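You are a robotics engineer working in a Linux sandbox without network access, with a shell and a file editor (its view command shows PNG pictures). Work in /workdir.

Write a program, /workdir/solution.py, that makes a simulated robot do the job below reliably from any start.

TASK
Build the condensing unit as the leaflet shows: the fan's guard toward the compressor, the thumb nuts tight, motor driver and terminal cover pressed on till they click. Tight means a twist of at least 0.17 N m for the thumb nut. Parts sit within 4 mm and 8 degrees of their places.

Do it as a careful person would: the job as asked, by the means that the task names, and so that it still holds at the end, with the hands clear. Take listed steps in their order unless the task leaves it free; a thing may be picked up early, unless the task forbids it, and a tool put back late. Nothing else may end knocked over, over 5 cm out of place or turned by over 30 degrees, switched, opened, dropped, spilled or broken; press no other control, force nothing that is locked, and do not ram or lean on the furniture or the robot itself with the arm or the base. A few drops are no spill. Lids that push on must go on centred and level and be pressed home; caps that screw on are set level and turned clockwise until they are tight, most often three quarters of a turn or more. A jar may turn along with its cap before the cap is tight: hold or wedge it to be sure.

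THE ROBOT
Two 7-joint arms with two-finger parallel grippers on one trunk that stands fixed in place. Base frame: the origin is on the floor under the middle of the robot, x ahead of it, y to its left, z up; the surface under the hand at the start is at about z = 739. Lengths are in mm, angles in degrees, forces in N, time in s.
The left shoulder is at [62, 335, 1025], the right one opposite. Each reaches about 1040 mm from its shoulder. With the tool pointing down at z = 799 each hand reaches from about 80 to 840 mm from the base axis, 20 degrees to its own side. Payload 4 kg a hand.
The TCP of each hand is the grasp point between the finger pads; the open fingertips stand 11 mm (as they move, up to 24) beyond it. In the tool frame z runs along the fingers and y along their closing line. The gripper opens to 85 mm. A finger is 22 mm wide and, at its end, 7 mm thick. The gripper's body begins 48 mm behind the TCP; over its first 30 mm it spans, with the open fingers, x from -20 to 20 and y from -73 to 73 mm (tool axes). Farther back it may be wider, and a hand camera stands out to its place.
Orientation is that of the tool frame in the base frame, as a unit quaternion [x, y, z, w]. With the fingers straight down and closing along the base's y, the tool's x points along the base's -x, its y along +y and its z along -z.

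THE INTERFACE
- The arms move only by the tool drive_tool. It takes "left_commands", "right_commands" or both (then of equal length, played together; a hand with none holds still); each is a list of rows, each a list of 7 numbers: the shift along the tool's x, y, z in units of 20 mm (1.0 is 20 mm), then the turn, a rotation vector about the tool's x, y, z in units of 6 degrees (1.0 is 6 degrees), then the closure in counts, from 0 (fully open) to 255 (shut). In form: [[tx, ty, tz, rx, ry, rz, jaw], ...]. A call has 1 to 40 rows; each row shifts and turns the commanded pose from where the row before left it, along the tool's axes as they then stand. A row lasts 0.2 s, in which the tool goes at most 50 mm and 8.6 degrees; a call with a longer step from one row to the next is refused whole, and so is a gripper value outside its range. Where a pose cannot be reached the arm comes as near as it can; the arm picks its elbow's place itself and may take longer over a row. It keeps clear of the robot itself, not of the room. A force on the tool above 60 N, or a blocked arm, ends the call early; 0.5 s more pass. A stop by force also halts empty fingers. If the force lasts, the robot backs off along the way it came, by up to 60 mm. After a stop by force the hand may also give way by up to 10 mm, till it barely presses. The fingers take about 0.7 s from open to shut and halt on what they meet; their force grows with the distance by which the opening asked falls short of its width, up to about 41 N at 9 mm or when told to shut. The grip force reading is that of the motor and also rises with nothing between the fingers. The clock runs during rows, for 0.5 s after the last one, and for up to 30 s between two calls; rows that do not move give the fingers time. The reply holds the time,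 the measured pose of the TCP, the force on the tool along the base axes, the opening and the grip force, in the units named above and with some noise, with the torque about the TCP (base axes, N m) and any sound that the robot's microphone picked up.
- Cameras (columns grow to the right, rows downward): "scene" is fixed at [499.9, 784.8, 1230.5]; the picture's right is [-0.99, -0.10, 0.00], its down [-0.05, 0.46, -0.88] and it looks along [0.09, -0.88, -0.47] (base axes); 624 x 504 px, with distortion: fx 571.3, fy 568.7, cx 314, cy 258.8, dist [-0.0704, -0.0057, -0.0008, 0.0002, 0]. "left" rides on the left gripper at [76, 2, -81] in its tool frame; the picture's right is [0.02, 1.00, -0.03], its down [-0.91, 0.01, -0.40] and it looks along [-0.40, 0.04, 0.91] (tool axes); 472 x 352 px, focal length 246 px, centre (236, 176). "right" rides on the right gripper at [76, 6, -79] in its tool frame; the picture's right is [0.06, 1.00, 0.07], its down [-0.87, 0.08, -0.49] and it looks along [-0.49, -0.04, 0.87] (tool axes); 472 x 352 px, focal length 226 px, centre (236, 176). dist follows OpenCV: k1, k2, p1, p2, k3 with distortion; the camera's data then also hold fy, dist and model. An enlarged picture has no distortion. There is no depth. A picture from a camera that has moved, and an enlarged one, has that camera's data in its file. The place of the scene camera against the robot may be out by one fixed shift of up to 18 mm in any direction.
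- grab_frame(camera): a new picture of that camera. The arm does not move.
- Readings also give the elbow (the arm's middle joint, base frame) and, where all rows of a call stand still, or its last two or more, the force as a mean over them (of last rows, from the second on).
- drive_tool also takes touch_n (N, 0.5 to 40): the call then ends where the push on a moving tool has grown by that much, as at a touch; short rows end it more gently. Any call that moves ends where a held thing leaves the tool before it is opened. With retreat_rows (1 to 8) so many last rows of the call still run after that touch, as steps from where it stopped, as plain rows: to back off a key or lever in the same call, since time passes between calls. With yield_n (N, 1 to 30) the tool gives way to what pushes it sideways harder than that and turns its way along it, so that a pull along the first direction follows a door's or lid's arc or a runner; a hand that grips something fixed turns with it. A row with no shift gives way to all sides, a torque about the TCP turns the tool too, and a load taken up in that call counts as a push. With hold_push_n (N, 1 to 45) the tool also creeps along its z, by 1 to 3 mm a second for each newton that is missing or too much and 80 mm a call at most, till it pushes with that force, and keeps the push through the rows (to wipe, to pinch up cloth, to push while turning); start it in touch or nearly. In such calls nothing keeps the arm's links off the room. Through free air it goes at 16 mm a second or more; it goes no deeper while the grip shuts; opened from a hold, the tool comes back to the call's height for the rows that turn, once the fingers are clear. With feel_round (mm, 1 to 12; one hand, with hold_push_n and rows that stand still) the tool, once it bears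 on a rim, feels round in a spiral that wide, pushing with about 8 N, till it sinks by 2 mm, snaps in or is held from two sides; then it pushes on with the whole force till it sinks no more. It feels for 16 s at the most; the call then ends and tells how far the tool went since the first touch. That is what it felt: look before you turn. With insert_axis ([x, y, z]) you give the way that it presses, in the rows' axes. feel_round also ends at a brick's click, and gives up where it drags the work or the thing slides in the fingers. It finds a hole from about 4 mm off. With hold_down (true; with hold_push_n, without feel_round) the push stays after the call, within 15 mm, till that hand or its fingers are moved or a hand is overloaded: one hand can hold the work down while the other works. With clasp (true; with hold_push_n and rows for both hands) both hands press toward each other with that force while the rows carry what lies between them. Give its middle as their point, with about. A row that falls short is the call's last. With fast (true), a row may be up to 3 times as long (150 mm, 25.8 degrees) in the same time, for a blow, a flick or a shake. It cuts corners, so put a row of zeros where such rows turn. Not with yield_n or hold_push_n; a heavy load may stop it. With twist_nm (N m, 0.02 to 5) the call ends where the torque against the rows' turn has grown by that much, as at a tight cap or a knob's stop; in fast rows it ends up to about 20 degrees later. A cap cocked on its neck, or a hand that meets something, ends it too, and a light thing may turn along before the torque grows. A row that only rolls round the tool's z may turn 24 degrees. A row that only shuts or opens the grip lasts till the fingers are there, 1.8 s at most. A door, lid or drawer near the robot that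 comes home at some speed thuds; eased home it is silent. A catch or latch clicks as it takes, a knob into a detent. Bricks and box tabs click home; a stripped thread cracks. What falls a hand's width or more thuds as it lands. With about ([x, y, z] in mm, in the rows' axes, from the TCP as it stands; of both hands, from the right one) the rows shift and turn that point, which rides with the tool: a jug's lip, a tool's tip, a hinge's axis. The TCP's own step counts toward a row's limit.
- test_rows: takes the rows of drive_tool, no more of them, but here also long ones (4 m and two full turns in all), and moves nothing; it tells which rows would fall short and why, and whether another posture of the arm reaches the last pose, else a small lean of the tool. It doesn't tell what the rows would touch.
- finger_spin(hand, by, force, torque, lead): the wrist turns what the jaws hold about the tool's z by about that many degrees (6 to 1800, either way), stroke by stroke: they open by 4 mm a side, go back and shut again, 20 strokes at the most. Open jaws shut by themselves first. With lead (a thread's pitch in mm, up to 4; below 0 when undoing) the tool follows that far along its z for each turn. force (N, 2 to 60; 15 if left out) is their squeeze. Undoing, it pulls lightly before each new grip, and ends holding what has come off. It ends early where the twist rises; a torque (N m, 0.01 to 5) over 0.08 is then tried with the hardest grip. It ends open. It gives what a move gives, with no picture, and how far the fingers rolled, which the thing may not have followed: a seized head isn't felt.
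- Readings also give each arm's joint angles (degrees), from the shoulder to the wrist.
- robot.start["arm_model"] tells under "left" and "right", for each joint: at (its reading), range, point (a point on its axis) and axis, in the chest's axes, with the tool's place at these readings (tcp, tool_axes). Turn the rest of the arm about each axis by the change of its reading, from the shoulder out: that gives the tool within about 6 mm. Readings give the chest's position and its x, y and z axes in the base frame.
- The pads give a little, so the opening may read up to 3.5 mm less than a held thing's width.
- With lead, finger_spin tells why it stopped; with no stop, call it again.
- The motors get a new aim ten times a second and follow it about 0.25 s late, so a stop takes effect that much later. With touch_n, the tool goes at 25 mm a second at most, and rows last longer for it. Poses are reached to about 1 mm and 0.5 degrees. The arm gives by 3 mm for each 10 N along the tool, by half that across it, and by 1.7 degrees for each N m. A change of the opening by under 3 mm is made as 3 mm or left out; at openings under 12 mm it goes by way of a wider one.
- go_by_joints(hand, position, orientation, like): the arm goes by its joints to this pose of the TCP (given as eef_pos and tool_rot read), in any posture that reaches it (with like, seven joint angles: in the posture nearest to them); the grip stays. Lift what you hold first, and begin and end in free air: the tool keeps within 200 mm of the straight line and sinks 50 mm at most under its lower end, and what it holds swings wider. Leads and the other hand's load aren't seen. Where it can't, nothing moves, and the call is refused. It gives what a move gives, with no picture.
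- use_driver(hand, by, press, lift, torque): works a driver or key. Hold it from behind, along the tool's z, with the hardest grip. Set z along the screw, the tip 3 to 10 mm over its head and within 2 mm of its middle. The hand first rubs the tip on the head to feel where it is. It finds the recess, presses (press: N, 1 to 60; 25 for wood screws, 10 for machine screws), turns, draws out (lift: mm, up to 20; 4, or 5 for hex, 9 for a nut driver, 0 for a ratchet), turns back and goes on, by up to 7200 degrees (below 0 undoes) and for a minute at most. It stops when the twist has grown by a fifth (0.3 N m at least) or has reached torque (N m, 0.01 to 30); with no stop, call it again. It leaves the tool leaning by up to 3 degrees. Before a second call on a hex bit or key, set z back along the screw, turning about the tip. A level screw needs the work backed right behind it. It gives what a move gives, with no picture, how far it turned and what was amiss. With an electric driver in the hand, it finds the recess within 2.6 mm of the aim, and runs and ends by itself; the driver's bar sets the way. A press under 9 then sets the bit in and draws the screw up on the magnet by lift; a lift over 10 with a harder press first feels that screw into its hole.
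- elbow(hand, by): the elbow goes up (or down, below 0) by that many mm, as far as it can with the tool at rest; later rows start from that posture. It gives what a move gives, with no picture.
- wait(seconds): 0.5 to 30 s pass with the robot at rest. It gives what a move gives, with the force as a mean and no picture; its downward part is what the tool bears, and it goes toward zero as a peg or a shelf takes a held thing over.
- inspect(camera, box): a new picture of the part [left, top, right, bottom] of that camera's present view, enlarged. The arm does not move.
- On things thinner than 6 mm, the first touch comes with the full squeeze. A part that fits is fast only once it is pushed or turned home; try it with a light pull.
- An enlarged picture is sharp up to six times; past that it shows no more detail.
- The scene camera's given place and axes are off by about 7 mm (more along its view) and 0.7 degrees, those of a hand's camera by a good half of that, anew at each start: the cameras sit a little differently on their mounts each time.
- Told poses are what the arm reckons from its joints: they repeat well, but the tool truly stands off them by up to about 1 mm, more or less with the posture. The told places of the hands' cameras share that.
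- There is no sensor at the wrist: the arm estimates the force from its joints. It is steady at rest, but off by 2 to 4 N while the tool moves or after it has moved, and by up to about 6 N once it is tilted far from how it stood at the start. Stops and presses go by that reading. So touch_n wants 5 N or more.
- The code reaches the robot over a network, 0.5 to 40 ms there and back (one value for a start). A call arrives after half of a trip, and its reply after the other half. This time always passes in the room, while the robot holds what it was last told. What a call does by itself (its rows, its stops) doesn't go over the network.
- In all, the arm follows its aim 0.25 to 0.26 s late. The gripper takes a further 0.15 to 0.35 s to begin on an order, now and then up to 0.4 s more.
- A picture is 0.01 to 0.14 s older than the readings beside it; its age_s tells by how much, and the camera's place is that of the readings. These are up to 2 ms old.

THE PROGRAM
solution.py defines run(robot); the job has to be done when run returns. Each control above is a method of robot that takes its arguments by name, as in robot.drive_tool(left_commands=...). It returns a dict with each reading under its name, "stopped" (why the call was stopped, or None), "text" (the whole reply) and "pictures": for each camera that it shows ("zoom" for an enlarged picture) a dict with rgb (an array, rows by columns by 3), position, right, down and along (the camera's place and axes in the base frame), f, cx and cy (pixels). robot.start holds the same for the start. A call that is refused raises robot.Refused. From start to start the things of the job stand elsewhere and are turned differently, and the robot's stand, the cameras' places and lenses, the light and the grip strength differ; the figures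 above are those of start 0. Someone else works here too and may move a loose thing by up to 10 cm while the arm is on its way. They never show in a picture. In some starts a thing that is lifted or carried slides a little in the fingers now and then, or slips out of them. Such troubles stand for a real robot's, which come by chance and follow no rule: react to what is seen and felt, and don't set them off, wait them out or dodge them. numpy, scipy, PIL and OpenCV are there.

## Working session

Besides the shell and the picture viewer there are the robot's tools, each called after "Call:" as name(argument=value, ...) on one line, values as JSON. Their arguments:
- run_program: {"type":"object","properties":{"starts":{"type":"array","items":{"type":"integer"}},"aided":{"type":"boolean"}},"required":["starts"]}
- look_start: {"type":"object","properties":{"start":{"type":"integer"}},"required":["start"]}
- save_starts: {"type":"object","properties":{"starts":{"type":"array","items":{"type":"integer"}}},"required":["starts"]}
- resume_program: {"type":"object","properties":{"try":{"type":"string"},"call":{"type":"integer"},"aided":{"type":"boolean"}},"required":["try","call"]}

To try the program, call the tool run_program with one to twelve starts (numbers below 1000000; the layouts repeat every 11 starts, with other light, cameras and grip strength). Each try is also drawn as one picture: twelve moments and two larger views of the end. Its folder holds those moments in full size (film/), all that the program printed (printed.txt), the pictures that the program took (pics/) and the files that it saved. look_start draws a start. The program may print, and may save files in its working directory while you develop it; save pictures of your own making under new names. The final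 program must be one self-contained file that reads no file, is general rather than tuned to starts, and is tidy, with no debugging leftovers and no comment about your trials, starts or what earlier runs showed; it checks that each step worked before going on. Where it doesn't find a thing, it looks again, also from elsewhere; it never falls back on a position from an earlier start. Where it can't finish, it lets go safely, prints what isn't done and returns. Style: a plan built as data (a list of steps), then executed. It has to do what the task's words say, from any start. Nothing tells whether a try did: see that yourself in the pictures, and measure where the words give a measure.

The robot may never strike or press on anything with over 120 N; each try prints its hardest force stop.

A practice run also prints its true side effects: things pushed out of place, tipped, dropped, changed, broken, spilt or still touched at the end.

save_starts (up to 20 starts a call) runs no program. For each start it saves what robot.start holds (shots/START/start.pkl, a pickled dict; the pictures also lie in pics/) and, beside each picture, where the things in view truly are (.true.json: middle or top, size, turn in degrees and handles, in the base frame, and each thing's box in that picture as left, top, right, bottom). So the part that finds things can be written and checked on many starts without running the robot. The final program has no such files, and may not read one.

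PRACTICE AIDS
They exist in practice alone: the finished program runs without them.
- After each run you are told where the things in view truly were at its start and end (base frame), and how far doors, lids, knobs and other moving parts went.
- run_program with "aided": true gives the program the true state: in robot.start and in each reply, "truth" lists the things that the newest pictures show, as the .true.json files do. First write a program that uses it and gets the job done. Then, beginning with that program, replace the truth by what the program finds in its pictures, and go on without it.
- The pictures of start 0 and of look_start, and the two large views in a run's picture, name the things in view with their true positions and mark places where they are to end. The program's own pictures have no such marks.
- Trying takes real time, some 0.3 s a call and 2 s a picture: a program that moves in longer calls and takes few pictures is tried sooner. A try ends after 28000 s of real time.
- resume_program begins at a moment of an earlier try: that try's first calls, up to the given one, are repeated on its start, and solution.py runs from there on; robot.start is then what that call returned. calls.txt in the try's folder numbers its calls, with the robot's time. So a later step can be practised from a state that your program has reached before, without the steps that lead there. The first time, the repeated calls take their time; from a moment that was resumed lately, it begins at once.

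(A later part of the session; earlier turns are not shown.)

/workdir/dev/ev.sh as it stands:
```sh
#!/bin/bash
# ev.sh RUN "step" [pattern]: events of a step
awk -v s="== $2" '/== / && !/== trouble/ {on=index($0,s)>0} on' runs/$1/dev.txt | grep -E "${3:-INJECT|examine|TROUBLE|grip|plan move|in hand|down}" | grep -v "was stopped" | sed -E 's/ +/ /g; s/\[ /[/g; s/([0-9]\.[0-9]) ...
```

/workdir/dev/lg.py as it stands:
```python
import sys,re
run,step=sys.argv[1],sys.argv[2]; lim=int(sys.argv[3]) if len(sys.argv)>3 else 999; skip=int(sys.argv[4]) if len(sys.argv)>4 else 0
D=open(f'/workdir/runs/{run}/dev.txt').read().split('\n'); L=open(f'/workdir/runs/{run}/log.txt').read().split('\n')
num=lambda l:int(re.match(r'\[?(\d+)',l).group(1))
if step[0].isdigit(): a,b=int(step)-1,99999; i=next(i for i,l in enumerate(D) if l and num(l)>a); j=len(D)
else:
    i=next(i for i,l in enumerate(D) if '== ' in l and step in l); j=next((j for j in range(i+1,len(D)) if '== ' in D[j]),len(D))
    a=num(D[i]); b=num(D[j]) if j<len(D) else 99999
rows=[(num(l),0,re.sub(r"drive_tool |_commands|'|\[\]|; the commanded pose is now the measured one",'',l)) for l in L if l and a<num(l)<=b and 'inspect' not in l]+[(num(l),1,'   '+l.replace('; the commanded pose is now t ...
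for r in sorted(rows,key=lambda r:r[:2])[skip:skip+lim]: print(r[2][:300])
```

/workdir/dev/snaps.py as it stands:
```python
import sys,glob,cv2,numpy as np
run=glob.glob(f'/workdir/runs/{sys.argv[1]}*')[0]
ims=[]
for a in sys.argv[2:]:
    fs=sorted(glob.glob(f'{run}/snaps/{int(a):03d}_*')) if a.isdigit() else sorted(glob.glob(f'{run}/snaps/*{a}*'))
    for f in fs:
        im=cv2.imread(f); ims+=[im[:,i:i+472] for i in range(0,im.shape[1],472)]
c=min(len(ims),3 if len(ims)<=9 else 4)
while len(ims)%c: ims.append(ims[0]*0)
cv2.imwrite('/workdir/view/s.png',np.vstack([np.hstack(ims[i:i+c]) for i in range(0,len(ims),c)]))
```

Call:
run_program(starts=[220,221,222,223,224,225,226,227,228,229,230], aided=true)

```text
start 220: the program ran to its end; ended at 1814 s after 785 calls; force stops 0; side effects: none; picture: runs/038_start220/film.png
truly, at the start (base frame, mm): compressor mount middle [553.0, -300.0, 746.0], turned -79.0 degrees; compressor mount middle [604.0, -345.0, 746.0], turned -85.0 degrees; compressor mount middle [514.0, -421.0, 746.0], turned -91.0 degrees; small compressor middle [696.0, -388.0, 792.0], turned -118.0 degrees; guarded fan middle [699.0, 115.0, 782.0], turned -120.0 degrees; finned condenser middle [689.0, 255.0, 806.0], turned 88.0 degrees; small receiver middle [751.0, 195.0, 806.0], turned -68.0 degrees; discharge pipe middle [691.0, 315.0, 764.0], turned 178.0 degrees; liquid pipe middle [636.0, 195.0, 765.0], turned 178.0 degrees; thumb nut middle [481.0, -259.0, 746.0], turned -94.0 degrees; thumb nut middle [607.0, -547.0, 746.0], turned -70.0 degrees; thumb nut middle [555.0, -381.0, 746.0], turned -90.0 degrees; terminal cover middle [498.0, -304.0, 747.0], turned -121.0 degrees; motor driver middle [707.0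, -522.0, 762.0], turned -25.0 degrees; parts board middle [689.0, 251.0, 746.0], turned -92.0 degrees; base pan middle [742.0, -101.0, 759.0], turned -80.0 degrees
truly, at the end (base frame, mm): compressor mount middle [633.0, -259.0, 758.0], turned -87.0 degrees; compressor mount middle [694.0, -180.0, 758.0], turned -48.0 degrees; compressor mount middle [594.0, -166.0, 758.0], turned -85.0 degrees; small compressor middle [639.0, -217.0, 819.0], turned -98.0 degrees; guarded fan middle [663.0, -60.0, 793.0], turned -98.0 degrees; finned condenser middle [668.0, -28.0, 811.0], turned 82.0 degrees; small receiver middle [574.0, -98.0, 811.0], turned -109.0 degrees; discharge pipe middle [687.0, -112.0, 883.0], turned 64.0 degrees; liquid pipe middle [592.0, -59.0, 884.0], turned 64.0 degrees; thumb nut middle [695.0, -180.0, 776.0], turned -106.0 degrees; thumb nut middle [595.0, -166.0, 776.0], turned 162.0 degrees; thumb nut middle [632.0, -260.0, 776.0], turned 88.0 degrees; terminal cover middle [634.0, -212.0, 852.0], turned -77.0 degrees; motor driver middle [549.0, -221.0, 774.0], turned 82.0 degrees
Trouble with 'set thumb nut 1': the thumb nut has slipped or met something.
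Trouble with 'set thumb nut 3': the thumb nut does not go into its seat.
Trouble with 'set the receiver': the left arm was stopped on its way.
The condensing unit is built.

start 221: the program ran to its end; ended at 1600 s after 612 calls; force stops 0; side effects: none; picture: runs/038_start221/film.png
truly, at the start (base frame, mm): compressor mount middle [699.0, -69.0, 742.0], turned -41.0 degrees; compressor mount middle [750.0, -162.0, 742.0], turned -111.0 degrees; compressor mount middle [611.0, -159.0, 742.0], turned -110.0 degrees; small compressor middle [879.0, -108.0, 791.0], turned -62.0 degrees; guarded fan middle [653.0, 343.0, 781.0], turned -78.0 degrees; finned condenser middle [606.0, 511.0, 806.0], turned 89.0 degrees; small receiver middle [674.0, 448.0, 806.0], turned -68.0 degrees; discharge pipe middle [608.0, 575.0, 762.0], turned 179.0 degrees; liquid pipe middle [550.0, 446.0, 763.0], turned 179.0 degrees; thumb nut middle [685.0, -131.0, 742.0], turned -90.0 degrees; thumb nut middle [556.0, -6.0, 742.0], turned -91.0 degrees; thumb nut middle [627.0, -247.0, 742.0], turned -97.0 degrees; terminal cover middle [697.0, -214.0, 743.0], turned -95.0 degrees; motor driver middle [929.0, -252.0, 759.0], turned 13.0 degrees; base pan middle [766.0, 165.0, 756.0], turned -127.0 degrees; parts board middle [606.0, 507.0, 742.0], turned -91.0 degrees
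truly, at the end (base frame, mm): compressor mount middle [732.0, 101.0, 754.0], turned -34.0 degrees; compressor mount middle [628.0, 73.0, 754.0], turned -105.0 degrees; compressor mount middle [656.0, 177.0, 754.0], turned -80.0 degrees; small compressor middle [661.0, 106.0, 819.0], turned -136.0 degrees; guarded fan middle [782.0, 223.0, 793.0], turned -136.0 degrees; finned condenser middle [807.0, 247.0, 812.0], turned 45.0 degrees; small receiver middle [683.0, 249.0, 812.0], turned -128.0 degrees; discharge pipe middle [770.0, 163.0, 888.0], turned -153.0 degrees; liquid pipe middle [724.0, 269.0, 889.0], turned -153.0 degrees; thumb nut middle [628.0, 73.0, 774.0], turned -142.0 degrees; thumb nut middle [732.0, 100.0, 774.0], turned -135.0 degrees; thumb nut middle [656.0, 177.0, 774.0], turned -151.0 degrees; terminal cover middle [660.0, 114.0, 855.0], turned -91.0 degrees; motor driver middle [581.0, 160.0, 772.0], turned 45.0 degrees; parts board middle [606.0, 507.0, 742.0], turned -91.0 degrees
The condensing unit is built.

start 222: the program ran to its end; ended at 1475 s after 600 calls; force stops 0; side effects: none; picture: runs/038_start222/film.png
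truly, at the start (base frame, mm): compressor mount middle [600.0, -98.0, 743.0], turned -90.0 degrees; compressor mount middle [643.0, -213.0, 743.0], turned -92.0 degrees; compressor mount middle [650.0, -422.0, 743.0], turned -136.0 degrees; small compressor middle [763.0, -293.0, 791.0], turned -72.0 degrees; guarded fan middle [848.0, 171.0, 780.0], turned -76.0 degrees; finned condenser middle [652.0, 307.0, 805.0], turned 84.0 degrees; small receiver middle [712.0, 240.0, 805.0], turned 63.0 degrees; discharge pipe middle [659.0, 370.0, 762.0], turned 174.0 degrees; liquid pipe middle [592.0, 248.0, 763.0], turned 174.0 degrees; thumb nut middle [538.0, -136.0, 743.0], turned -56.0 degrees; thumb nut middle [523.0, -239.0, 743.0], turned -75.0 degrees; thumb nut middle [483.0, -389.0, 743.0], turned -126.0 degrees; terminal cover middle [606.0, -403.0, 744.0], turned -89.0 degrees; motor driver middle [780.0, -428.0, 760.0], turned 15.0 degrees; parts board middle [652.0, 304.0, 743.0], turned -96.0 degrees
truly, at the end (base frame, mm): compressor mount middle [634.0, -115.0, 755.0], turned -133.0 degrees; compressor mount middle [715.0, -48.0, 755.0], turned -74.0 degrees; compressor mount middle [615.0, -11.0, 755.0], turned -123.0 degrees; small compressor middle [649.0, -72.0, 818.0], turned -111.0 degrees; guarded fan middle [709.0, 82.0, 792.0], turned -110.0 degrees; finned condenser middle [720.0, 113.0, 811.0], turned 70.0 degrees; small receiver middle [609.0, 62.0, 811.0], turned 79.0 degrees; discharge pipe middle [721.0, 23.0, 885.0], turned -128.0 degrees; liquid pipe middle [637.0, 98.0, 886.0], turned -129.0 degrees; thumb nut middle [714.0, -48.0, 774.0], turned -45.0 degrees; thumb nut middle [633.0, -115.0, 774.0], turned 22.0 degrees;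 thumb nut middle [615.0, -12.0, 774.0], turned 67.0 degrees; terminal cover middle [645.0, -66.0, 853.0], turned -29.0 degrees; motor driver middle [556.0, -58.0, 772.0], turned 70.0 degrees; parts board middle [652.0, 304.0, 743.0], turned -96.0 degrees
The condensing unit is built.

start 223: the program ran to its end; ended at 7885 s after 1525 calls; force stops 0; side effects: none; picture: runs/038_start223/film.png
truly, at the start (base frame, mm): compressor mount middle [569.0, 12.0, 753.0], turned -56.0 degrees; compressor mount middle [632.0, -164.0, 753.0], turned -92.0 degrees; compressor mount middle [679.0, -150.0, 753.0], turned -51.0 degrees; small compressor middle [828.0, -114.0, 799.0], turned -91.0 degrees; guarded fan middle [666.0, 349.0, 789.0], turned -96.0 degrees; finned condenser middle [677.0, 495.0, 812.0], turned 79.0 degrees; small receiver middle [728.0, 427.0, 812.0], turned 65.0 degrees; discharge pipe middle [688.0, 554.0, 771.0], turned 169.0 degrees; liquid pipe middle [615.0, 445.0, 772.0], turned 169.0 degrees; thumb nut middle [540.0, -52.0, 753.0], turned -64.0 degrees; thumb nut middle [580.0, -51.0, 753.0], turned -62.0 degrees; thumb nut middle [556.0, -150.0, 753.0], turned -48.0 degrees; terminal cover middle [691.0, -195.0, 754.0], turned -91.0 degrees; motor driver middle [903.0, -262.0, 769.0], turned -37.0 degrees; base pan middle [684.0, 140.0, 766.0], turned -80.0 degrees
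truly, at the end (base frame, mm): compressor mount middle [732.0, 98.0, 764.0], turned -38.0 degrees; compressor mount middle [633.0, 91.0, 764.0], turned -82.0 degrees; compressor mount middle [689.0, 9.0, 764.0], turned 3.0 degrees; small compressor middle [686.0, 52.0, 825.0], turned -85.0 degrees; guarded fan middle [666.0, 349.0, 789.0], turned -96.0 degrees; finned condenser middle [677.0, 495.0, 812.0], turned 79.0 degrees; small receiver middle [728.0, 427.0, 812.0], turned 65.0 degrees; discharge pipe middle [688.0, 554.0, 771.0], turned 169.0 degrees; liquid pipe middle [615.0, 445.0, 772.0], turned 169.0 degrees; thumb nut middle [690.0, 8.0, 783.0], turned -97.0 degrees; thumb nut middle [733.0, 98.0, 783.0], turned -143.0 degrees; thumb nut middle [633.0, 90.0, 783.0], turned -143.0 degrees; terminal cover middle [691.0, -195.0, 754.0], turned -91.0 degrees; motor driver middle [598.0, 90.0, 784.0], turned 92.0 degrees; parts board middle [676.0, 492.0, 753.0], turned -101.0 degrees
Trouble with 'set the compressor': the compressor has slipped.
Trouble with 'set the motor driver': the motor driver is not where it was.
Trouble with 'press the motor driver home': the motor driver is not where it was.
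Trouble with 'set the motor driver': no motor driver was found.
Trouble with 'set the motor driver': no motor driver was found.
Trouble with 'set the motor driver': no motor driver was found.
Trouble with 'set the motor driver': no motor driver was found.
Trouble with 'set the motor driver': no motor driver was found.
Trouble with 'set the motor driver': no motor driver was found.
Trouble with 'set the motor driver': no motor driver was found.
Trouble with 'set the motor driver': no motor driver was found.
Not done: set the motor driver; press the motor driver home; set the terminal cover; press the terminal cover home; set the fan; set the receiver; set the condenser; set the liquid pipe; set the discharge pipe.

start 224: the program ran to its end; ended at 1887 s after 668 calls; force stops 0; side effects: none; picture: runs/038_start224/film.png
truly, at the start (base frame, mm): compressor mount middle [554.0, -301.0, 745.0], turned -58.0 degrees; compressor mount middle [534.0, -137.0, 745.0], turned -71.0 degrees; compressor mount middle [606.0, -256.0, 745.0], turned -89.0 degrees; small compressor middle [775.0, -236.0, 795.0], turned -80.0 degrees; guarded fan middle [671.0, 231.0, 784.0], turned -95.0 degrees; finned condenser middle [710.0, 373.0, 810.0], turned 89.0 degrees; small receiver middle [778.0, 307.0, 810.0], turned 67.0 degrees; discharge pipe middle [711.0, 438.0, 765.0], turned 179.0 degrees; liquid pipe middle [651.0, 306.0, 766.0], turned 179.0 degrees; thumb nut middle [583.0, -209.0, 745.0], turned -94.0 degrees; thumb nut middle [537.0, -248.0, 745.0], turned -114.0 degrees; thumb nut middle [577.0, -104.0, 745.0], turned -105.0 degrees; terminal cover middle [635.0, -414.0, 746.0], turned -101.0 degrees; motor driver middle [764.0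, -341.0, 762.0], turned 10.0 degrees; base pan middle [752.0, 13.0, 759.0], turned -80.0 degrees
truly, at the end (base frame, mm): compressor mount middle [613.0, -40.0, 757.0], turned -14.0 degrees; compressor mount middle [723.0, -55.0, 757.0], turned -146.0 degrees; compressor mount middle [655.0, -142.0, 757.0], turned -104.0 degrees; small compressor middle [661.0, -94.0, 824.0], turned -98.0 degrees; guarded fan middle [688.0, 76.0, 796.0], turned -98.0 degrees; finned condenser middle [693.0, 111.0, 816.0], turned 82.0 degrees; small receiver middle [591.0, 35.0, 816.0], turned 82.0 degrees; discharge pipe middle [715.0, 19.0, 894.0], turned -116.0 degrees; liquid pipe middle [612.0, 77.0, 895.0], turned -116.0 degrees; thumb nut middle [723.0, -56.0, 778.0], turned -89.0 degrees; thumb nut middle [613.0, -40.0, 778.0], turned 147.0 degrees; thumb nut middle [654.0, -143.0, 778.0], turned 116.0 degrees; terminal cover middle [656.0, -89.0, 860.0], turned -41.0 degrees; motor driver middle [562.0, -100.0, 775.0], turned 82.0 degrees; parts board middle [709.0, 368.0, 744.0], turned -91.0 degrees
Trouble with 'set thumb nut 3': the right arm was stopped on its way.
The condensing unit is built.

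start 225: the program ran to its end; ended at 1463 s after 586 calls; force stops 0; side effects: none; picture: runs/038_start225/film.png
truly, at the start (base frame, mm): compressor mount middle [629.0, -245.0, 752.0], turned -69.0 degrees; compressor mount middle [566.0, -268.0, 752.0], turned -98.0 degrees; compressor mount middle [604.0, -350.0, 752.0], turned -105.0 degrees; small compressor middle [729.0, -256.0, 801.0], turned -99.0 degrees; guarded fan middle [810.0, 173.0, 790.0], turned -93.0 degrees; finned condenser middle [680.0, 336.0, 815.0], turned 96.0 degrees; small receiver middle [754.0, 281.0, 815.0], turned -153.0 degrees; discharge pipe middle [674.0, 400.0, 771.0], turned -174.0 degrees; liquid pipe middle [632.0, 265.0, 772.0], turned -173.0 degrees; thumb nut middle [506.0, -164.0, 752.0], turned -102.0 degrees; thumb nut middle [537.0, -235.0, 752.0], turned -84.0 degrees; thumb nut middle [543.0, -384.0, 752.0], turned -63.0 degrees; terminal cover middle [654.0, -371.0, 753.0], turned -96.0 degrees; motor driver middle [676.0, -441.0, 769.0], turned 41.0 degrees
truly, at the end (base frame, mm): compressor mount middle [722.0, -75.0, 764.0], turned -99.0 degrees; compressor mount middle [640.0, -142.0, 764.0], turned -54.0 degrees; compressor mount middle [623.0, -36.0, 764.0], turned -90.0 degrees; small compressor middle [656.0, -99.0, 829.0], turned -111.0 degrees; guarded fan middle [719.0, 58.0, 802.0], turned -111.0 degrees; finned condenser middle [730.0, 89.0, 821.0], turned 69.0 degrees; small receiver middle [618.0, 40.0, 821.0], turned -151.0 degrees; discharge pipe middle [731.0, -2.0, 897.0], turned -128.0 degrees; liquid pipe middle [646.0, 75.0, 899.0], turned -129.0 degrees; thumb nut middle [723.0, -75.0, 784.0], turned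 135.0 degrees; thumb nut middle [639.0, -143.0, 784.0], turned 44.0 degrees; thumb nut middle [622.0, -36.0, 784.0], turned -74.0 degrees; terminal cover middle [652.0, -93.0, 864.0], turned -51.0 degrees; motor driver middle [561.0, -83.0, 781.0], turned 69.0 degrees; parts board middle [680.0, 332.0, 752.0], turned -84.0 degrees
The condensing unit is built.

start 226: the program ran to its end; ended at 1522 s after 610 calls; force stops 0; side effects: none; picture: runs/038_start226/film.png
truly, at the start (base frame, mm): compressor mount middle [658.0, -324.0, 750.0], turned -98.0 degrees; compressor mount middle [553.0, -303.0, 750.0], turned -69.0 degrees; compressor mount middle [592.0, -364.0, 750.0], turned -77.0 degrees; small compressor middle [761.0, -356.0, 799.0], turned -104.0 degrees; guarded fan middle [775.0, 130.0, 788.0], turned -99.0 degrees; finned condenser middle [712.0, 325.0, 813.0], turned 86.0 degrees; small receiver middle [776.0, 258.0, 813.0], turned -69.0 degrees; discharge pipe middle [717.0, 389.0, 769.0], turned 176.0 degrees; liquid pipe middle [653.0, 263.0, 770.0], turned 176.0 degrees; thumb nut middle [514.0, -210.0, 750.0], turned -73.0 degrees; thumb nut middle [484.0, -299.0, 750.0], turned -102.0 degrees; thumb nut middle [523.0, -384.0, 750.0], turned -120.0 degrees; terminal cover middle [474.0, -412.0, 751.0], turned -74.0 degrees; motor driver middle [666.0, -496.0, 767.0], turned -33.0 degrees; base pan middle [720.0, -90.0, 763.0], turned -103.0 degrees; parts board middle [712.0, 321.0, 749.0], turned -94.0 degrees
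truly, at the end (base frame, mm): compressor mount middle [755.0, -164.0, 761.0], turned -74.0 degrees; compressor mount middle [675.0, -235.0, 761.0], turned -59.0 degrees; compressor mount middle [654.0, -129.0, 761.0], turned -67.0 degrees; small compressor middle [690.0, -191.0, 826.0], turned -109.0 degrees; guarded fan middle [745.0, -31.0, 800.0], turned -109.0 degrees; finned condenser middle [757.0, 1.0, 819.0], turned 71.0 degrees; small receiver middle [645.0, -54.0, 819.0], turned -39.0 degrees; discharge pipe middle [760.0, -91.0, 895.0], turned -126.0 degrees; liquid pipe middle [672.0, -16.0, 896.0], turned -126.0 degrees; thumb nut middle [755.0, -164.0, 781.0], turned -146.0 degrees; thumb nut middle [674.0, -235.0, 781.0], turned 91.0 degrees; thumb nut middle [653.0, -129.0, 781.0], turned -59.0 degrees; terminal cover middle [686.0, -185.0, 862.0], turned -14.0 degrees; motor driver middle [594.0, -178.0, 779.0], turned 71.0 degrees; parts board middle [712.0, 321.0, 749.0], turned -94.0 degrees
Trouble with 'set mount 1': the mount has slipped or met something.
The condensing unit is built.

start 227: the program ran to its end; ended at 1790 s after 601 calls; force stops 0; side effects: none; picture: runs/038_start227/film.png
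truly, at the start (base frame, mm): compressor mount middle [631.0, -245.0, 754.0], turned -86.0 degrees; compressor mount middle [602.0, -32.0, 754.0], turned -126.0 degrees; compressor mount middle [627.0, -74.0, 754.0], turned -73.0 degrees; small compressor middle [833.0, -124.0, 806.0], turned -54.0 degrees; guarded fan middle [705.0, 345.0, 795.0], turned -74.0 degrees; finned condenser middle [678.0, 525.0, 822.0], turned 75.0 degrees; small receiver middle [730.0, 442.0, 822.0], turned 102.0 degrees; discharge pipe middle [696.0, 591.0, 775.0], turned 165.0 degrees; liquid pipe middle [602.0, 473.0, 776.0], turned 165.0 degrees; thumb nut middle [534.0, -83.0, 754.0], turned -78.0 degrees; thumb nut middle [716.0, -78.0, 754.0], turned -119.0 degrees; thumb nut middle [620.0, -146.0, 754.0], turned -81.0 degrees; terminal cover middle [723.0, -275.0, 755.0], turned -118.0 degrees; motor driver middle [824.0, -271.0, 772.0], turned 10.0 degrees; base pan middle [730.0, 138.0, 769.0], turned -83.0 degrees
truly, at the end (base frame, mm): compressor mount middle [608.0, 88.0, 767.0], turned -72.0 degrees; compressor mount middle [724.0, 74.0, 767.0], turned -122.0 degrees; compressor mount middle [655.0, -18.0, 767.0], turned -101.0 degrees; small compressor middle [659.0, 31.0, 836.0], turned -97.0 degrees; guarded fan middle [683.0, 210.0, 808.0], turned -97.0 degrees; finned condenser middle [688.0, 247.0, 828.0], turned 83.0 degrees; small receiver middle [583.0, 164.0, 828.0], turned 42.0 degrees; discharge pipe middle [712.0, 151.0, 910.0], turned -115.0 degrees; liquid pipe middle [604.0, 209.0, 911.0], turned -114.0 degrees; thumb nut middle [608.0, 87.0, 788.0], turned 100.0 degrees; thumb nut middle [723.0, 74.0, 788.0], turned 45.0 degrees; thumb nut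 middle [654.0, -19.0, 788.0], turned 38.0 degrees; terminal cover middle [654.0, 37.0, 874.0], turned -72.0 degrees; motor driver middle [557.0, 23.0, 785.0], turned 84.0 degrees; parts board middle [677.0, 521.0, 753.0], turned -105.0 degrees
The condensing unit is built.

start 228: the program ran to its end; ended at 1461 s after 578 calls; force stops 0; side effects: none; picture: runs/038_start228/film.png
truly, at the start (base frame, mm): compressor mount middle [503.0, -256.0, 741.0], turned -84.0 degrees; compressor mount middle [598.0, -221.0, 741.0], turned -120.0 degrees; compressor mount middle [532.0, -225.0, 741.0], turned -137.0 degrees; small compressor middle [757.0, -272.0, 787.0], turned -85.0 degrees; guarded fan middle [792.0, 213.0, 777.0], turned -94.0 degrees; finned condenser middle [716.0, 393.0, 801.0], turned 55.0 degrees; small receiver middle [735.0, 307.0, 801.0], turned 66.0 degrees; discharge pipe middle [752.0, 442.0, 759.0], turned 145.0 degrees; liquid pipe middle [638.0, 372.0, 760.0], turned 145.0 degrees; thumb nut middle [538.0, -140.0, 741.0], turned -62.0 degrees; thumb nut middle [546.0, -301.0, 741.0], turned -88.0 degrees; thumb nut middle [743.0, -176.0, 741.0], turned -103.0 degrees; terminal cover middle [617.0, -399.0, 742.0], turned -119.0 degrees; motor driver middle [721.0, -391.0, 757.0], turned -15.0 degrees; base pan middle [728.0, 14.0, 754.0], turned -94.0 degrees
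truly, at the end (base frame, mm): compressor mount middle [613.0, -3.0, 752.0], turned -84.0 degrees; compressor mount middle [709.0, -38.0, 752.0], turned -75.0 degrees; compressor mount middle [631.0, -104.0, 752.0], turned -168.0 degrees; small compressor middle [647.0, -62.0, 814.0], turned -110.0 degrees; guarded fan middle [702.0, 87.0, 788.0], turned -109.0 degrees; finned condenser middle [713.0, 118.0, 806.0], turned 71.0 degrees; small receiver middle [607.0, 68.0, 806.0], turned 7.0 degrees; discharge pipe middle [715.0, 31.0, 878.0], turned -127.0 degrees; liquid pipe middle [632.0, 102.0, 880.0], turned -128.0 degrees; thumb nut middle [632.0, -104.0, 771.0], turned 155.0 degrees; thumb nut middle [613.0, -4.0, 771.0], turned -122.0 degrees; thumb nut middle [709.0, -38.0, 771.0], turned 98.0 degrees; terminal cover middle [643.0, -56.0, 847.0], turned -71.0 degrees; motor driver middle [556.0, -49.0, 768.0], turned 70.0 degrees; parts board middle [714.0, 390.0, 740.0], turned -125.0 degrees
The condensing unit is built.

start 229: the program ran to its end; ended at 1486 s after 591 calls; force stops 0; side effects: none; picture: runs/038_start229/film.png
truly, at the start (base frame, mm): compressor mount middle [484.0, 213.0, 746.0], turned -57.0 degrees; compressor mount middle [588.0, 276.0, 746.0], turned -17.0 degrees; compressor mount middle [544.0, 156.0, 746.0], turned -70.0 degrees; small compressor middle [783.0, 341.0, 795.0], turned -60.0 degrees; guarded fan middle [393.0, 640.0, 784.0], turned -45.0 degrees; finned condenser middle [385.0, 845.0, 809.0], turned 127.0 degrees; small receiver middle [477.0, 836.0, 809.0], turned -141.0 degrees; discharge pipe middle [346.0, 896.0, 765.0], turned -143.0 degrees; liquid pipe middle [380.0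, 758.0, 766.0], turned -143.0 degrees; thumb nut middle [695.0, 234.0, 746.0], turned -38.0 degrees; thumb nut middle [605.0, 189.0, 746.0], turned -88.0 degrees; thumb nut middle [606.0, 99.0, 746.0], turned -54.0 degrees; terminal cover middle [652.0, 52.0, 747.0], turned -37.0 degrees; motor driver middle [883.0, 279.0, 763.0], turned 27.0 degrees; base pan middle [523.0, 436.0, 759.0], turned -13.0 degrees; parts board middle [387.0, 841.0, 745.0], turned -53.0 degrees
truly, at the end (base frame, mm): compressor mount middle [664.0, 423.0, 758.0], turned -28.0 degrees; compressor mount middle [585.0, 497.0, 758.0], turned -47.0 degrees; compressor mount middle [562.0, 391.0, 758.0], turned -67.0 degrees; small compressor middle [618.0, 434.0, 823.0], turned -13.0 degrees; guarded fan middle [453.0, 473.0, 796.0], turned -12.0 degrees; finned condenser middle [420.0, 480.0, 815.0], turned 167.0 degrees; small receiver middle [487.0, 374.0, 815.0], turned -145.0 degrees; discharge pipe middle [511.0, 494.0, 892.0], turned 150.0 degrees; liquid pipe middle [447.0, 397.0, 893.0], turned 149.0 degrees; thumb nut middle [585.0, 496.0, 778.0], turned -48.0 degrees; thumb nut middle [665.0, 423.0, 778.0], turned 135.0 degrees; thumb nut middle [561.0, 391.0, 778.0], turned -149.0 degrees; terminal cover middle [613.0, 429.0, 859.0], turned -39.0 degrees; motor driver middle [616.0, 337.0, 775.0], turned 167.0 degrees; base pan middle [523.0, 436.0, 759.0], turned -13.0 degrees
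The condensing unit is built.

start 230: the program ran to its end; ended at 1818 s after 627 calls; force stops 0; side effects: none; picture: runs/038_start230/film.png
truly, at the start (base frame, mm): compressor mount middle [500.0, -182.0, 749.0], turned -94.0 degrees; compressor mount middle [563.0, -372.0, 749.0], turned -94.0 degrees; compressor mount middle [574.0, -415.0, 749.0], turned -78.0 degrees; small compressor middle [694.0, -446.0, 800.0], turned -108.0 degrees; guarded fan middle [738.0, 82.0, 789.0], turned -107.0 degrees; finned condenser middle [726.0, 243.0, 815.0], turned 86.0 degrees; small receiver middle [794.0, 172.0, 815.0], turned 78.0 degrees; discharge pipe middle [731.0, 310.0, 769.0], turned 176.0 degrees; liquid pipe middle [663.0, 177.0, 770.0], turned 176.0 degrees; thumb nut middle [484.0, -534.0, 749.0], turned -130.0 degrees; thumb nut middle [454.0, -356.0, 749.0], turned -78.0 degrees; thumb nut middle [533.0, -437.0, 749.0], turned -99.0 degrees; terminal cover middle [547.0, -309.0, 750.0], turned -129.0 degrees; motor driver middle [610.0, -556.0, 767.0], turned -21.0 degrees
truly, at the end (base frame, mm): compressor mount middle [671.0, -183.0, 761.0], turned -98.0 degrees; compressor mount middle [763.0, -248.0, 761.0], turned -45.0 degrees; compressor mount middle [661.0, -296.0, 761.0], turned -95.0 degrees; small compressor middle [689.0, -255.0, 830.0], turned -125.0 degrees; guarded fan middle [794.0, -110.0, 802.0], turned -125.0 degrees; finned condenser middle [815.0, -82.0, 822.0], turned 55.0 degrees; small receiver middle [685.0, -103.0, 822.0], turned 108.0 degrees; discharge pipe middle [791.0, -175.0, 902.0], turned -143.0 degrees; liquid pipe middle [724.0, -74.0, 903.0], turned -143.0 degrees; thumb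 nut middle [671.0, -183.0, 782.0], turned -98.0 degrees; thumb nut middle [660.0, -296.0, 782.0], turned 46.0 degrees; terminal cover middle [687.0, -248.0, 867.0], turned -114.0 degrees; motor driver middle [596.0, -214.0, 779.0], turned 54.0 degrees
Trouble with 'set the fan': the fan has slipped or met something.
The condensing unit is built.
```

```bash
cd /workdir; grep -n "==" runs/038_start223/dev.txt | head -40 | cut -c1-80; W=200 dev/ev.sh 038_start223 "set the motor driver" | head -60
```

```text
1:[2] == find the base pan and the parts 1
39:[78] == set mount 1 165
48:[94] == set mount 2 196
57:[110] == set mount 3 228
66:[125] == bring the studs within reach 256
73:[136] == set the compressor 286
78:[143] == trouble 308
85:[160] == set the compressor 409
95:[179] == set thumb nut 1 454
104:[195] == set thumb nut 2 486
113:[211] == set thumb nut 3 519
122:[229] == tighten thumb nut 1 552
148:[302] == tighten thumb nut 2 896
174:[375] == tighten thumb nut 3 1203
199:[445] == set the motor driver 1517
204:[452] == trouble 1537
213:[479] == set the motor driver 1711
231:[509] == press the motor driver home 1818
236:[516] == trouble 1833
278:[636] == set the motor driver 3086
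281:[640] == trouble 3111
319:[741] == set the motor driver 4217
322:[742] == trouble 4237
360:[844] == set the motor driver 5300
363:[845] == trouble 5318
402:[959] == set the motor driver 6510
405:[962] == trouble 6530
444:[1074] == set the motor driver 7673
447:[1077] == trouble 7694
486:[1185] == set the motor driver 8828
489:[1186] == trouble 8846
527:[1294] == set the motor driver 10014
529:[1294] == trouble 10014
568:[1403] == set the motor driver 11224
570:[1403] == trouble 11224
[449] grip motor driver ('right', 0, -42, -42, 0.0, 3.5, 7.0)
[452] TROUBLE the motor driver is not where it was
[467] examine motor driver [903. -261.9 769.5] -> motor driver [897.0 -199.3 785.2] tilt 55.4 bottom 0.0 support 0.42
[479] examine motor driver [885. -190. 769.5] -> motor driver [885.4 -189.0 769.5] tilt 0.0 bottom 0.0 support 0.93
[480] grip motor driver ('right', 0, -48, -48, 0.0, 4.2, 7.4)
[486] gripped -0.1 41.5 [0.5 -0.4 0.1 0.2 0.2 -0.0] [0.1 -1.4 1. ]
[488] in hand motor driver [-0.0 -0.2 -0.1 -0.0 0.5 -0.4] support 0.8 [-0.0 -0. 0.5 -0. 1.3 -0. ] 0.64
[491] in hand motor driver [-1.3 -0.2 0.0 -0.1 -1.3 0.2] support 0.4 slid [19.6 -0. -14.8 -0. -6.7 -0. ] 0.86
[494] down stopped in row 5 (right hand): the force on the tool changed [0.4 0.5 8.9] [-5.3 -2. -0.3]
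[495] down stopped in row 3 (right hand): the force on the tool changed [-0.4 0.3 8.8] [-4.8 -1.4 -0.1]
[497] in hand motor driver [-0.1 -0.1 -0.0 -0.1 -0.0 0.1] support 0.7 [28.3 0.0 -3.9 0. 9.0 0. ] 0.7
[500] down stopped in row 5 (right hand): the force on the tool changed [0.1 0.2 8.8] [-3.8 -1.8 -1. ]
[501] down stopped in row 3 (right hand): the force on the tool changed [0.5 0.3 8.7] [-3.5 -2.2 -1.3]
[503] in hand motor driver [-0.9 -0.3 0.0 -0.7 -0.3 1.1] support 0.7 slid [34.3 0.1 -10.1 0. 9.1 -0. ] 0.8
[506] down [-0.0 -0.1 -2.2] [-3.8 -0.9 -0.1]
[640] TROUBLE no motor driver was found
[655] examine motor driver [695. -540. 790.8] -> motor driver [708.6 -522.9 771.6] tilt 167.6 bottom 0.0 support 0.0
[661] examine motor driver [720. -540. 781.5] -> motor driver [739.9 -539.8 779.9] tilt 115.4 bottom 0.0 support 0.0
[667] examine motor driver [670. -545. 790.8] -> motor driver [677.3 -534.1 791.9] tilt 168.4 bottom 20.2 support 0.0
[673] examine motor driver [690. -545. 770.5] -> motor driver [647.1 -539.0 780.8 ] tilt 98.9 bottom 0.0 support 0.0
[679] examine motor driver [680. -515. 781.5] -> motor driver [721.4 -532.0 772.5] tilt 167.1 bottom -0.0 support 0.0
[685] examine motor driver [705. -510. 781.5] -> motor driver [668.4 -483.7 785.5] tilt 124.1 bottom 0.0 support 0.0
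[711] examine motor driver [970. -115. 769.5] -> motor driver [988. -153.2 797.8] tilt 160.8 bottom 22.4 support 0.0
[717] examine motor driver [965. -140. 769.5] -> motor driver [997.1 -219.2 784.0] tilt 143.9 bottom 0.0 support 0.0
[723] examine motor driver [980. -160. 769.5] -> motor driver [958.6 -198.8 861.0] tilt 148.4 bottom 78.0 support 0.0
[729] examine motor driver [955. -165. 781.5] -> motor driver [976.6 -224.6 772.4] tilt 149.7 bottom 0.0 support 0.0
[735] examine motor driver [985. -130. 769.5] -> motor driver [962.0 -115.8 784.2] tilt 134.1 bottom 0.0 support 0.0
[741] examine motor driver [975. -95. 769.5] -> motor driver [979.9 -33.3 779.3] tilt 10.9 bottom 5.5 support 0.4
[742] TROUBLE no motor driver was found
[757] examine motor driver [690. -540. 790.8] -> motor driver [735.7 -490.7 771.6] tilt 27.2 bottom 0.0 support 0.0
[763] examine motor driver [670. -545. 781.5] -> motor driver [689.8 -526.0 790.2] tilt 0.0 bottom 20.6 support 0.0
[769] examine motor driver [695. -540. 770.5] -> motor driver [723.4 -517.2 793.9] tilt 16.6 bottom 21.0 support 0.0
[775] examine motor driver [730. -540. 781.5] -> motor driver [681.8 -538.0 771.5 ] tilt 166.8 bottom 0.0 support 0.0
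[782] examine motor driver [570. -395. 781.5] -> motor driver [548.5 -390.0 821.4] tilt 82.2 bottom 39.5 support 0.0
[788] examine motor driver [675. -515. 781.5] -> motor driver [669.4 -509.2 770.7] tilt 173.5 bottom 0.0 support 0.0
[814] examine motor driver [945. -115. 781.5] -> motor driver [981.0 -116.7 775.9] tilt 161.0 bottom 0.0 support 0.0
[820] examine motor driver [950. -140. 781.5] -> motor driver [989.6 -188.7 781.9] tilt 151.4 bottom 0.0 support 0.0
[826] examine motor driver [990. -155. 769.5] -> motor driver [977.4 -221.7 782.0] tilt 134.8 bottom 0.0 support 0.0
[832] examine motor driver [975. -100. 769.5] -> motor driver [982.9 -94.8 778.1] tilt 157.8 bottom 0.0 support 0.0
[838] examine motor driver [955. -165. 781.5] -> motor driver [994.6 -217.6 781.0] tilt 96.1 bottom 0.0 support 0.45
[844] examine motor driver [970. -175. 769.5] -> motor driver [995.8 -213.9 786.2] tilt 64.2 bottom 0.0 support 0.0
[845] TROUBLE no motor driver was found
[861] examine motor driver [930. 75. 781.5] -> motor driver [956.6 57.1 785.7] tilt 93.6 bottom 5.5 support 0.0
[867] examine motor driver [935. 45. 781.5] -> motor driver [952.6 34.7 840.3] tilt 79.6 bottom 58.0 support 0.0
[878] examine motor driver [950. -65. 769.5] -> motor driver [966.6 -52.7 771.5] tilt 14.8 bottom 0.0 support 0.42
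[887] examine motor driver [940. 20. 769.5] -> motor driver [955.9 -37.4 778.1] tilt 145.7 bottom 0.0 support 0.0
[893] examine motor driver [930. 95. 769.5] -> motor driver [962.1 29.1 785.5] tilt 136.2 bottom 0.0 support 0.0
[899] examine motor driver [590. 130. 769.5] -> motor driver [597.9 97.5 791.8] tilt 5.8 bottom 19.3 support 0.6
[925] examine motor driver [955. -115. 781.5] -> motor driver [980.4 -132. 786.2] tilt 124.9 bottom 0.0 support 0.0
[931] examine motor driver [980. -95. 769.5] -> motor driver [976.8 -63.9 771.5] tilt 16.1 bottom 0.0 support 0.0
[937] examine motor driver [980. -160. 769.5] -> motor driver [988.7 -223.6 834.2 ] tilt 107.2 bottom 50.4 support 0.0
[944] examine motor driver [950. 55. 769.5] -> motor driver [954.1 56.9 804.6 ] tilt 93.3 bottom 24.4 support 0.0
[953] examine motor driver [980. -135. 769.5] -> motor driver [979.3 -207.5 779.6] tilt 144.5 bottom -0.0 support 0.0
[959] examine motor driver [955. -165. 781.5] -> motor driver [982.9 -236.7 779.0] tilt 126.1 bottom 0.0 support 0.0
[962] TROUBLE no motor driver was found
[978] examine motor driver [930. 75. 781.5] -> motor driver [956.8 56.7 785.7] tilt 94.6 bottom 5.5 support 0.0
[984] examine motor driver [925. 40. 781.5] -> motor driver [951.2 64.5 780.4] tilt 90.3 bottom 0.0 support 0.0
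[995] examine motor driver [935. -65. 781.5] -> motor driver [966.0 -58.5 779.6] tilt 17.9 bottom 5.5 support 0.0
[1002] examine motor driver [935. 15. 769.5] -> motor driver [982.9 -32.1 785.8 ] tilt 126.2 bottom 0.0 support 0.0
[1009] examine motor driver [590. 130. 769.5] -> motor driver [597.9 91.9 788.6] tilt 16.2 bottom 11.1 support 0.59
```

```bash
cd /workdir && sed -n 213,250p runs/038_start223/dev.txt | cut -c1-200; python3 dev/snaps.py 038_start223 _488_ _491_ _497_ _503_ _509_ _516_; python3 dev/lg.py 038_start223 485 50 | grep -v "^ " | cut -c1-220; cat dev/tr.py
```

```text
[479] == set the motor driver 1711
[479] wound right [-31.1, 50.9, -43.6, 68.1, 2.9, 36.8, 9.5] [[-11.09  43.69  -0.    69.23 -46.96  45.15  40.04]]
[480] grip motor driver ('right', 0, -48, -48, 0.0, 4.2, 7.4)
[483] sight motor driver [ 884.91 -189.01  745.06] -39.87 moved [-0.41 -0.28 -1.28 -0.    0.   -0.08] support 0.94
[486] gripped -0.12 41.5 [ 0.55 -0.46  0.12  0.23  0.2  -0.05] [ 0.1 -1.4  1. ]
[488] in hand motor driver [-0.07 -0.2  -0.11 -0.08  0.58 -0.43] support 0.82  [-0.06 -0.    0.53 -0.    1.36 -0.  ] 0.64
[491] in hand motor driver [-1.39 -0.21  0.01 -0.16 -1.31  0.22] support 0.42 slid [ 19.67  -0.   -14.83  -0.    -6.72  -0.  ] 0.86
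[492] sight base pan [662.32 139.95 746.28] -85.15 moved [-3.71 -0.97 -0.07  0.   -0.    0.2 ] support 0.7
[494]   down stopped in row 5 (right hand): the force on the tool changed [0.49 0.53 8.96] [-5.3 -2.  -0.3]
[495]   down stopped in row 3 (right hand): the force on the tool changed [-0.41  0.33  8.86] [-4.8 -1.4 -0.1]
[497] in hand motor driver [-0.18 -0.12 -0.03 -0.11 -0.05  0.18] support 0.74  [28.35  0.01 -3.91  0.    9.04  0.  ] 0.7
[498] sight base pan [662.51 138.27 746.39] -85.18 moved [ 1.69  0.05  0.11  0.   -0.   -0.02] support 0.79
[500]   down stopped in row 5 (right hand): the force on the tool changed [0.18 0.2  8.88] [-3.8 -1.8 -1. ]
[501]   down stopped in row 3 (right hand): the force on the tool changed [0.58 0.3  8.78] [-3.5 -2.2 -1.3]
[503] in hand motor driver [-0.92 -0.39  0.09 -0.76 -0.32  1.18] support 0.71 slid [ 34.3    0.12 -10.19   0.     9.13  -0.  ] 0.8
[504] sight base pan [662.49 138.56 746.06] -85.18 moved [-0.28  0.   -0.33  0.   -0.   -0.  ] support 0.79
[506]   down  [-0.04 -0.1  -2.22] [-3.8 -0.9 -0.1]
[509] sight motor driver [603.    26.3  756.34] -85.4 moved [ 2.94  1.81 -0.85 -0.   -0.   -0.22] support 0.55
[509] == press the motor driver home 1818
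[509] wound right [-15.2, 72.7, -65.4, 76.1, 15.6, 41.4, -108.4] [[ 12.91  54.06  -0.    77.67 -62.55  59.47 -58.76]]
[513] grip motor driver ('left', 0, -6, -6, 0.0, 3.0, 4.8)
[516] sight motor driver [601.37  26.64 756.34] -86.6 moved [-0.48 -1.6  -0.    0.    0.   -1.2 ] support 0.36
[516] TROUBLE the motor driver is not where it was
[516] == trouble 1833
[518] sight base pan [663.65 136.33 746.06] -85.37 moved [ 2.32  0.97 -0.    0.   -0.   -0.18] support 0.76
[521] sight terminal cover [ 691.08 -194.86  746.34] -1.13 moved [-0.05 -0.09  0.   -0.   -0.   -0.13] support 0.97
[524] sight motor driver [596.57  24.71 756.34] -84.16 moved [-1.   -7.18  0.    0.    0.    1.43] support 0.24
[530]   work out motor driver 0.48 0.49 0.41 2.39 82.49
[530] examine motor driver [603.8   24.26 779.54] -> motor driver [600.29  60.34 781.42] tilt 82.49 bottom 0.0 support 0.49
[539]   colour motor driver [945.    60.   769.54] 0.22
[545]   work out motor driver 0.21 0.21 0.21 4.83 115.18
[545] examine motor driver [945.    60.   769.54] -> motor driver [960.33  83.34 791.14] tilt 115.18 bottom 5.57 support 0.0
[545]   colour motor driver [955.    80.   769.54] 0.22
[551]   work out motor driver 0.36 0.36 0.36 -26.32 146.57
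[551] examine motor driver [955.    80.   769.54] -> motor driver [966.61  19.36 783.49] tilt 146.57 bottom 0.0 support 0.0
[551]   colour motor driver [965.    60.   781.54] 0.21
[557]   work out motor driver 0.32 0.32 0.32 17.0 93.08
[557] examine motor driver [965.    60.   781.54] -> motor driver [955.36  57.52 797.13] tilt 93.08 bottom 17.0 support 0.0
485 {right: 1, touch_n: 8} 1468.4 [876.4, -182.7, 781.6] [-0.7, -1.3, 0.3] [-0.05, 0.25, 0.05] 40.0 0.2 [17.7, 81.7, -31.3, 32.2, 84.8, 66.1, 84.9] 
486 {right: 2} 1469.8 [876.4, -182.5, 781.8] [0.1, -1.4, 1.0] [0.21, 0.31, 0.09] 24.0 41.5 [17.8, 81.9, -31.6, 31.4, 84.4, 66.4, 85.9] 
487 {right: 5} 1471.3 [876.3, -182.1, 807.0] [-0.8, -1.3, -1.0] [-0.05, 0.0, 0.08] 24.0 42.0 [17.3, 80.2, -34.3, 31.6, 85.8, 68.4, 87.4] 
489 {right: 40} 1480.4 [676.4, -60.3, 832.1] [-2.5, -0.2, -0.5] [-0.04, -0.23, -0.29] 24.0 41.9 [12.4, 75.6, -51.3, 23.1, 39.9, 95.1, -57.7] 
490 {right: 18} 1484.5 [605.5, -17.7, 838.8] [-3.4, -0.8, -1.5] [0.14, -0.27, -0.35] 24.0 42.0 [-20.6, 74.0, -64.9, 78.6, 18.1, 42.3, -106.3] 
493 {right: 6} 1494.9 [599.7, 46.4, 812.6] [-5.2, -0.3, -2.3] [0.3, -0.42, -0.51] 24.0 40.9 [-8.6, 71.5, -58.4, 74.7, 20.3, 40.2, -114.2] 
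494 {right: 5, touch_n: 7} 1496.3 [600.5, 46.1, 806.2] [-5.3, -2.0, -0.3] [0.33, -0.42, -0.37] 24.0 41.8 [-8.5, 71.8, -57.7, 75.0, 20.0, 39.2, -114.0] ["stopped in row 5 (right hand): the force on the tool changed by as 
495 {right: 3, touch_n: 10} 1497.5 [599.6, 45.9, 806.1] [-4.8, -1.4, -0.1] [0.27, -0.52, -0.31] 24.0 41.9 [-8.5, 71.6, -57.4, 75.2, 19.6, 39.0, -113.7] ["stopped in row 3 (right hand): the force on the tool changed by as
496 {right: 6} 1499.2 [602.6, 15.2, 845.5] [-3.4, -0.9, -2.2] [0.29, -0.17, -0.36] 24.0 42.0 [-12.6, 68.2, -59.4, 75.8, 17.4, 43.6, -111.9] 
499 {right: 5} 1508.6 [599.5, 43.9, 812.7] [-5.0, -1.1, -0.9] [0.18, -0.48, -0.55] 24.0 41.6 [-8.8, 70.9, -57.7, 75.5, 19.6, 39.4, -114.2] 
500 {right: 5, touch_n: 7} 1510.2 [600.2, 44.0, 806.1] [-3.8, -1.8, -1.0] [0.29, -0.27, -0.33] 24.0 41.8 [-8.7, 71.9, -57.6, 74.7, 19.4, 39.8, -112.8] ["stopped in row 5 (right hand): the force on the tool changed by as 
501 {right: 3, touch_n: 10} 1511.4 [600.6, 44.1, 806.0] [-3.5, -2.2, -1.3] [0.34, -0.17, -0.33] 24.0 41.8 [-8.8, 71.8, -57.4, 75.0, 19.0, 39.2, -112.7] ["stopped in row 3 (right hand): the force on the tool changed by as
502 {right: 6} 1513.1 [601.0, 13.9, 846.0] [-3.1, -1.1, -2.1] [0.27, -0.27, -0.33] 24.0 41.5 [-12.5, 67.3, -58.6, 76.8, 17.1, 42.6, -112.1] 
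505 {right: 5} 1523.5 [599.5, 71.4, 830.8] [-4.4, -0.4, -0.7] [0.08, -0.35, -0.5] 24.0 41.2 [-11.0, 75.6, -63.2, 75.5, 16.3, 36.5, -108.7] 
506 {right: 5, touch_n: 7} 1525.0 [599.2, 71.7, 812.9] [-3.8, -0.9, -0.1] [-0.05, -0.29, -0.3] 24.0 42.1 [-10.7, 77.4, -62.6, 74.9, 16.5, 36.2, -107.1] 
507 {right: 2} 1526.4 [599.2, 71.7, 812.9] [-3.8, -1.0, 0.7] [-0.05, -0.29, -0.31] 34.0 0.0 [-10.7, 77.4, -62.6, 74.9, 16.5, 36.2, -107.1] 
508 {right: 7} 1528.3 [602.5, 37.1, 866.1] [-4.1, -1.7, -0.6] [0.29, -0.16, -0.59] 34.0 0.0 [-15.2, 72.7, -65.4, 76.1, 15.6, 41.4, -108.4] 
510 {right: 40} 1538.1 [390.4, -460.1, 1024.4] [-3.2, -0.9, 0.1] [0.23, -0.28, -0.1] 34.0 0.1 [-76.4, 42.7, -98.7, 100.0, 42.0, 88.8, -46.6] 
511 {right: 1} 1538.8 [390.4, -460.1, 1024.4] [-3.2, -0.9, 0.1] [0.23, -0.31, -0.11] 34.0 0.1 [-76.4, 42.7, -98.7, 100.0, 42.0, 88.8, -46.6] 
512 {right: 1} 1539.6 [390.4, -460.1, 1024.3] [-3.2, -0.8, 0.0] [0.2, -0.29, -0.09] 34.0 0.1 [-76.4, 42.7, -98.7, 100.0, 42.0, 88.8, -46.6] 
513 go_by_joints {hand: right, position: [389.9, -460.0, 1024.8], like: [-21.501434324047896, 8.061237518264585, -0.0, 101.8579963125613, 7.460642029029147e-15, 70.0807661691741, 1.5014343240478931], orientation: [0.9848
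514 {left: 40} 1553.7 [603.6, 20.5, 896.2] [0.4, 0.3, 0.9] [0.02, 0.09, 0.16] 84.8 0.1 [18.0, 59.4, -42.6, 48.3, 39.5, 87.2, 36.3] 
515 {left: 4} 1555.0 [603.5, 21.0, 860.5] [0.2, -1.0, 3.2] [0.18, -0.02, 0.06] 84.8 0.0 [17.0, 61.5, -43.2, 51.5, 41.3, 83.2, 34.4] 
517 {left: 37} 1563.4 [549.3, 174.7, 1046.9] [-0.6, -1.0, 1.7] [0.39, 0.15, 0.14] 84.8 0.0 [-19.7, 9.8, -42.1, 111.4, 19.1, 24.1, -16.7] 
519 {left: 27} 1570.0 [388.8, 460.0, 1025.1] [0.7, -1.3, 1.6] [0.21, -0.14, 0.1] 84.8 0.0 [-49.6, 10.1, -32.8, 101.2, 5.8, 70.3, -4.9] 
520 {right: 25} 1576.8 [573.4, -219.0, 1046.5] [-2.9, -0.7, 0.3] [-0.11, -0.17, 0.05] 84.8 0.0 [-1.5, 8.8, -15.4, 110.0, 7.2, 23.8, -6.5] 
522 {right: 25} 1582.5 [390.8, -460.9, 1023.3] [-2.1, -0.3, 0.7] [-0.06, -0.08, -0.07] 84.8 0.0 [-22.1, 8.2, -0.2, 102.0, -0.1, 69.6, 2.1] 
523 {left: 31} 1589.2 [498.7, 82.1, 1045.8] [0.7, 1.6, 2.0] [-0.09, 0.02, -0.28] 84.8 0.0 [-14.0, 9.6, -49.1, 112.7, 22.0, 24.3, -19.9] 
import sys,pickle,glob
def truths(run):
    f=open(glob.glob(f'/workdir/runs/{run}*/truth.pkl')[0],'rb'); out=[]
    while True:
        try: out.append(pickle.load(f))
        except EOFError: return out
if __name__=='__main__':
    seen=set(); lo=int(sys.argv[2]); hi=int(sys.argv[3]) if len(sys.argv)>3 else 99999
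    for n,name,tr in truths(sys.argv[1]):
        for t in tr:
            k=(t['name'],*[round(c/3) for c in t.get('centre',[0,0,0])],round(t.get('tilt',0)/4))
            if k not in seen and lo<=n<=hi: print(n,name,t['name'],t.get('centre'),'yaw',t.get('yaw'),'tilt',t.get('tilt'),t.get('size'),t.get('foot_top_z'))
            seen.add(k)
```

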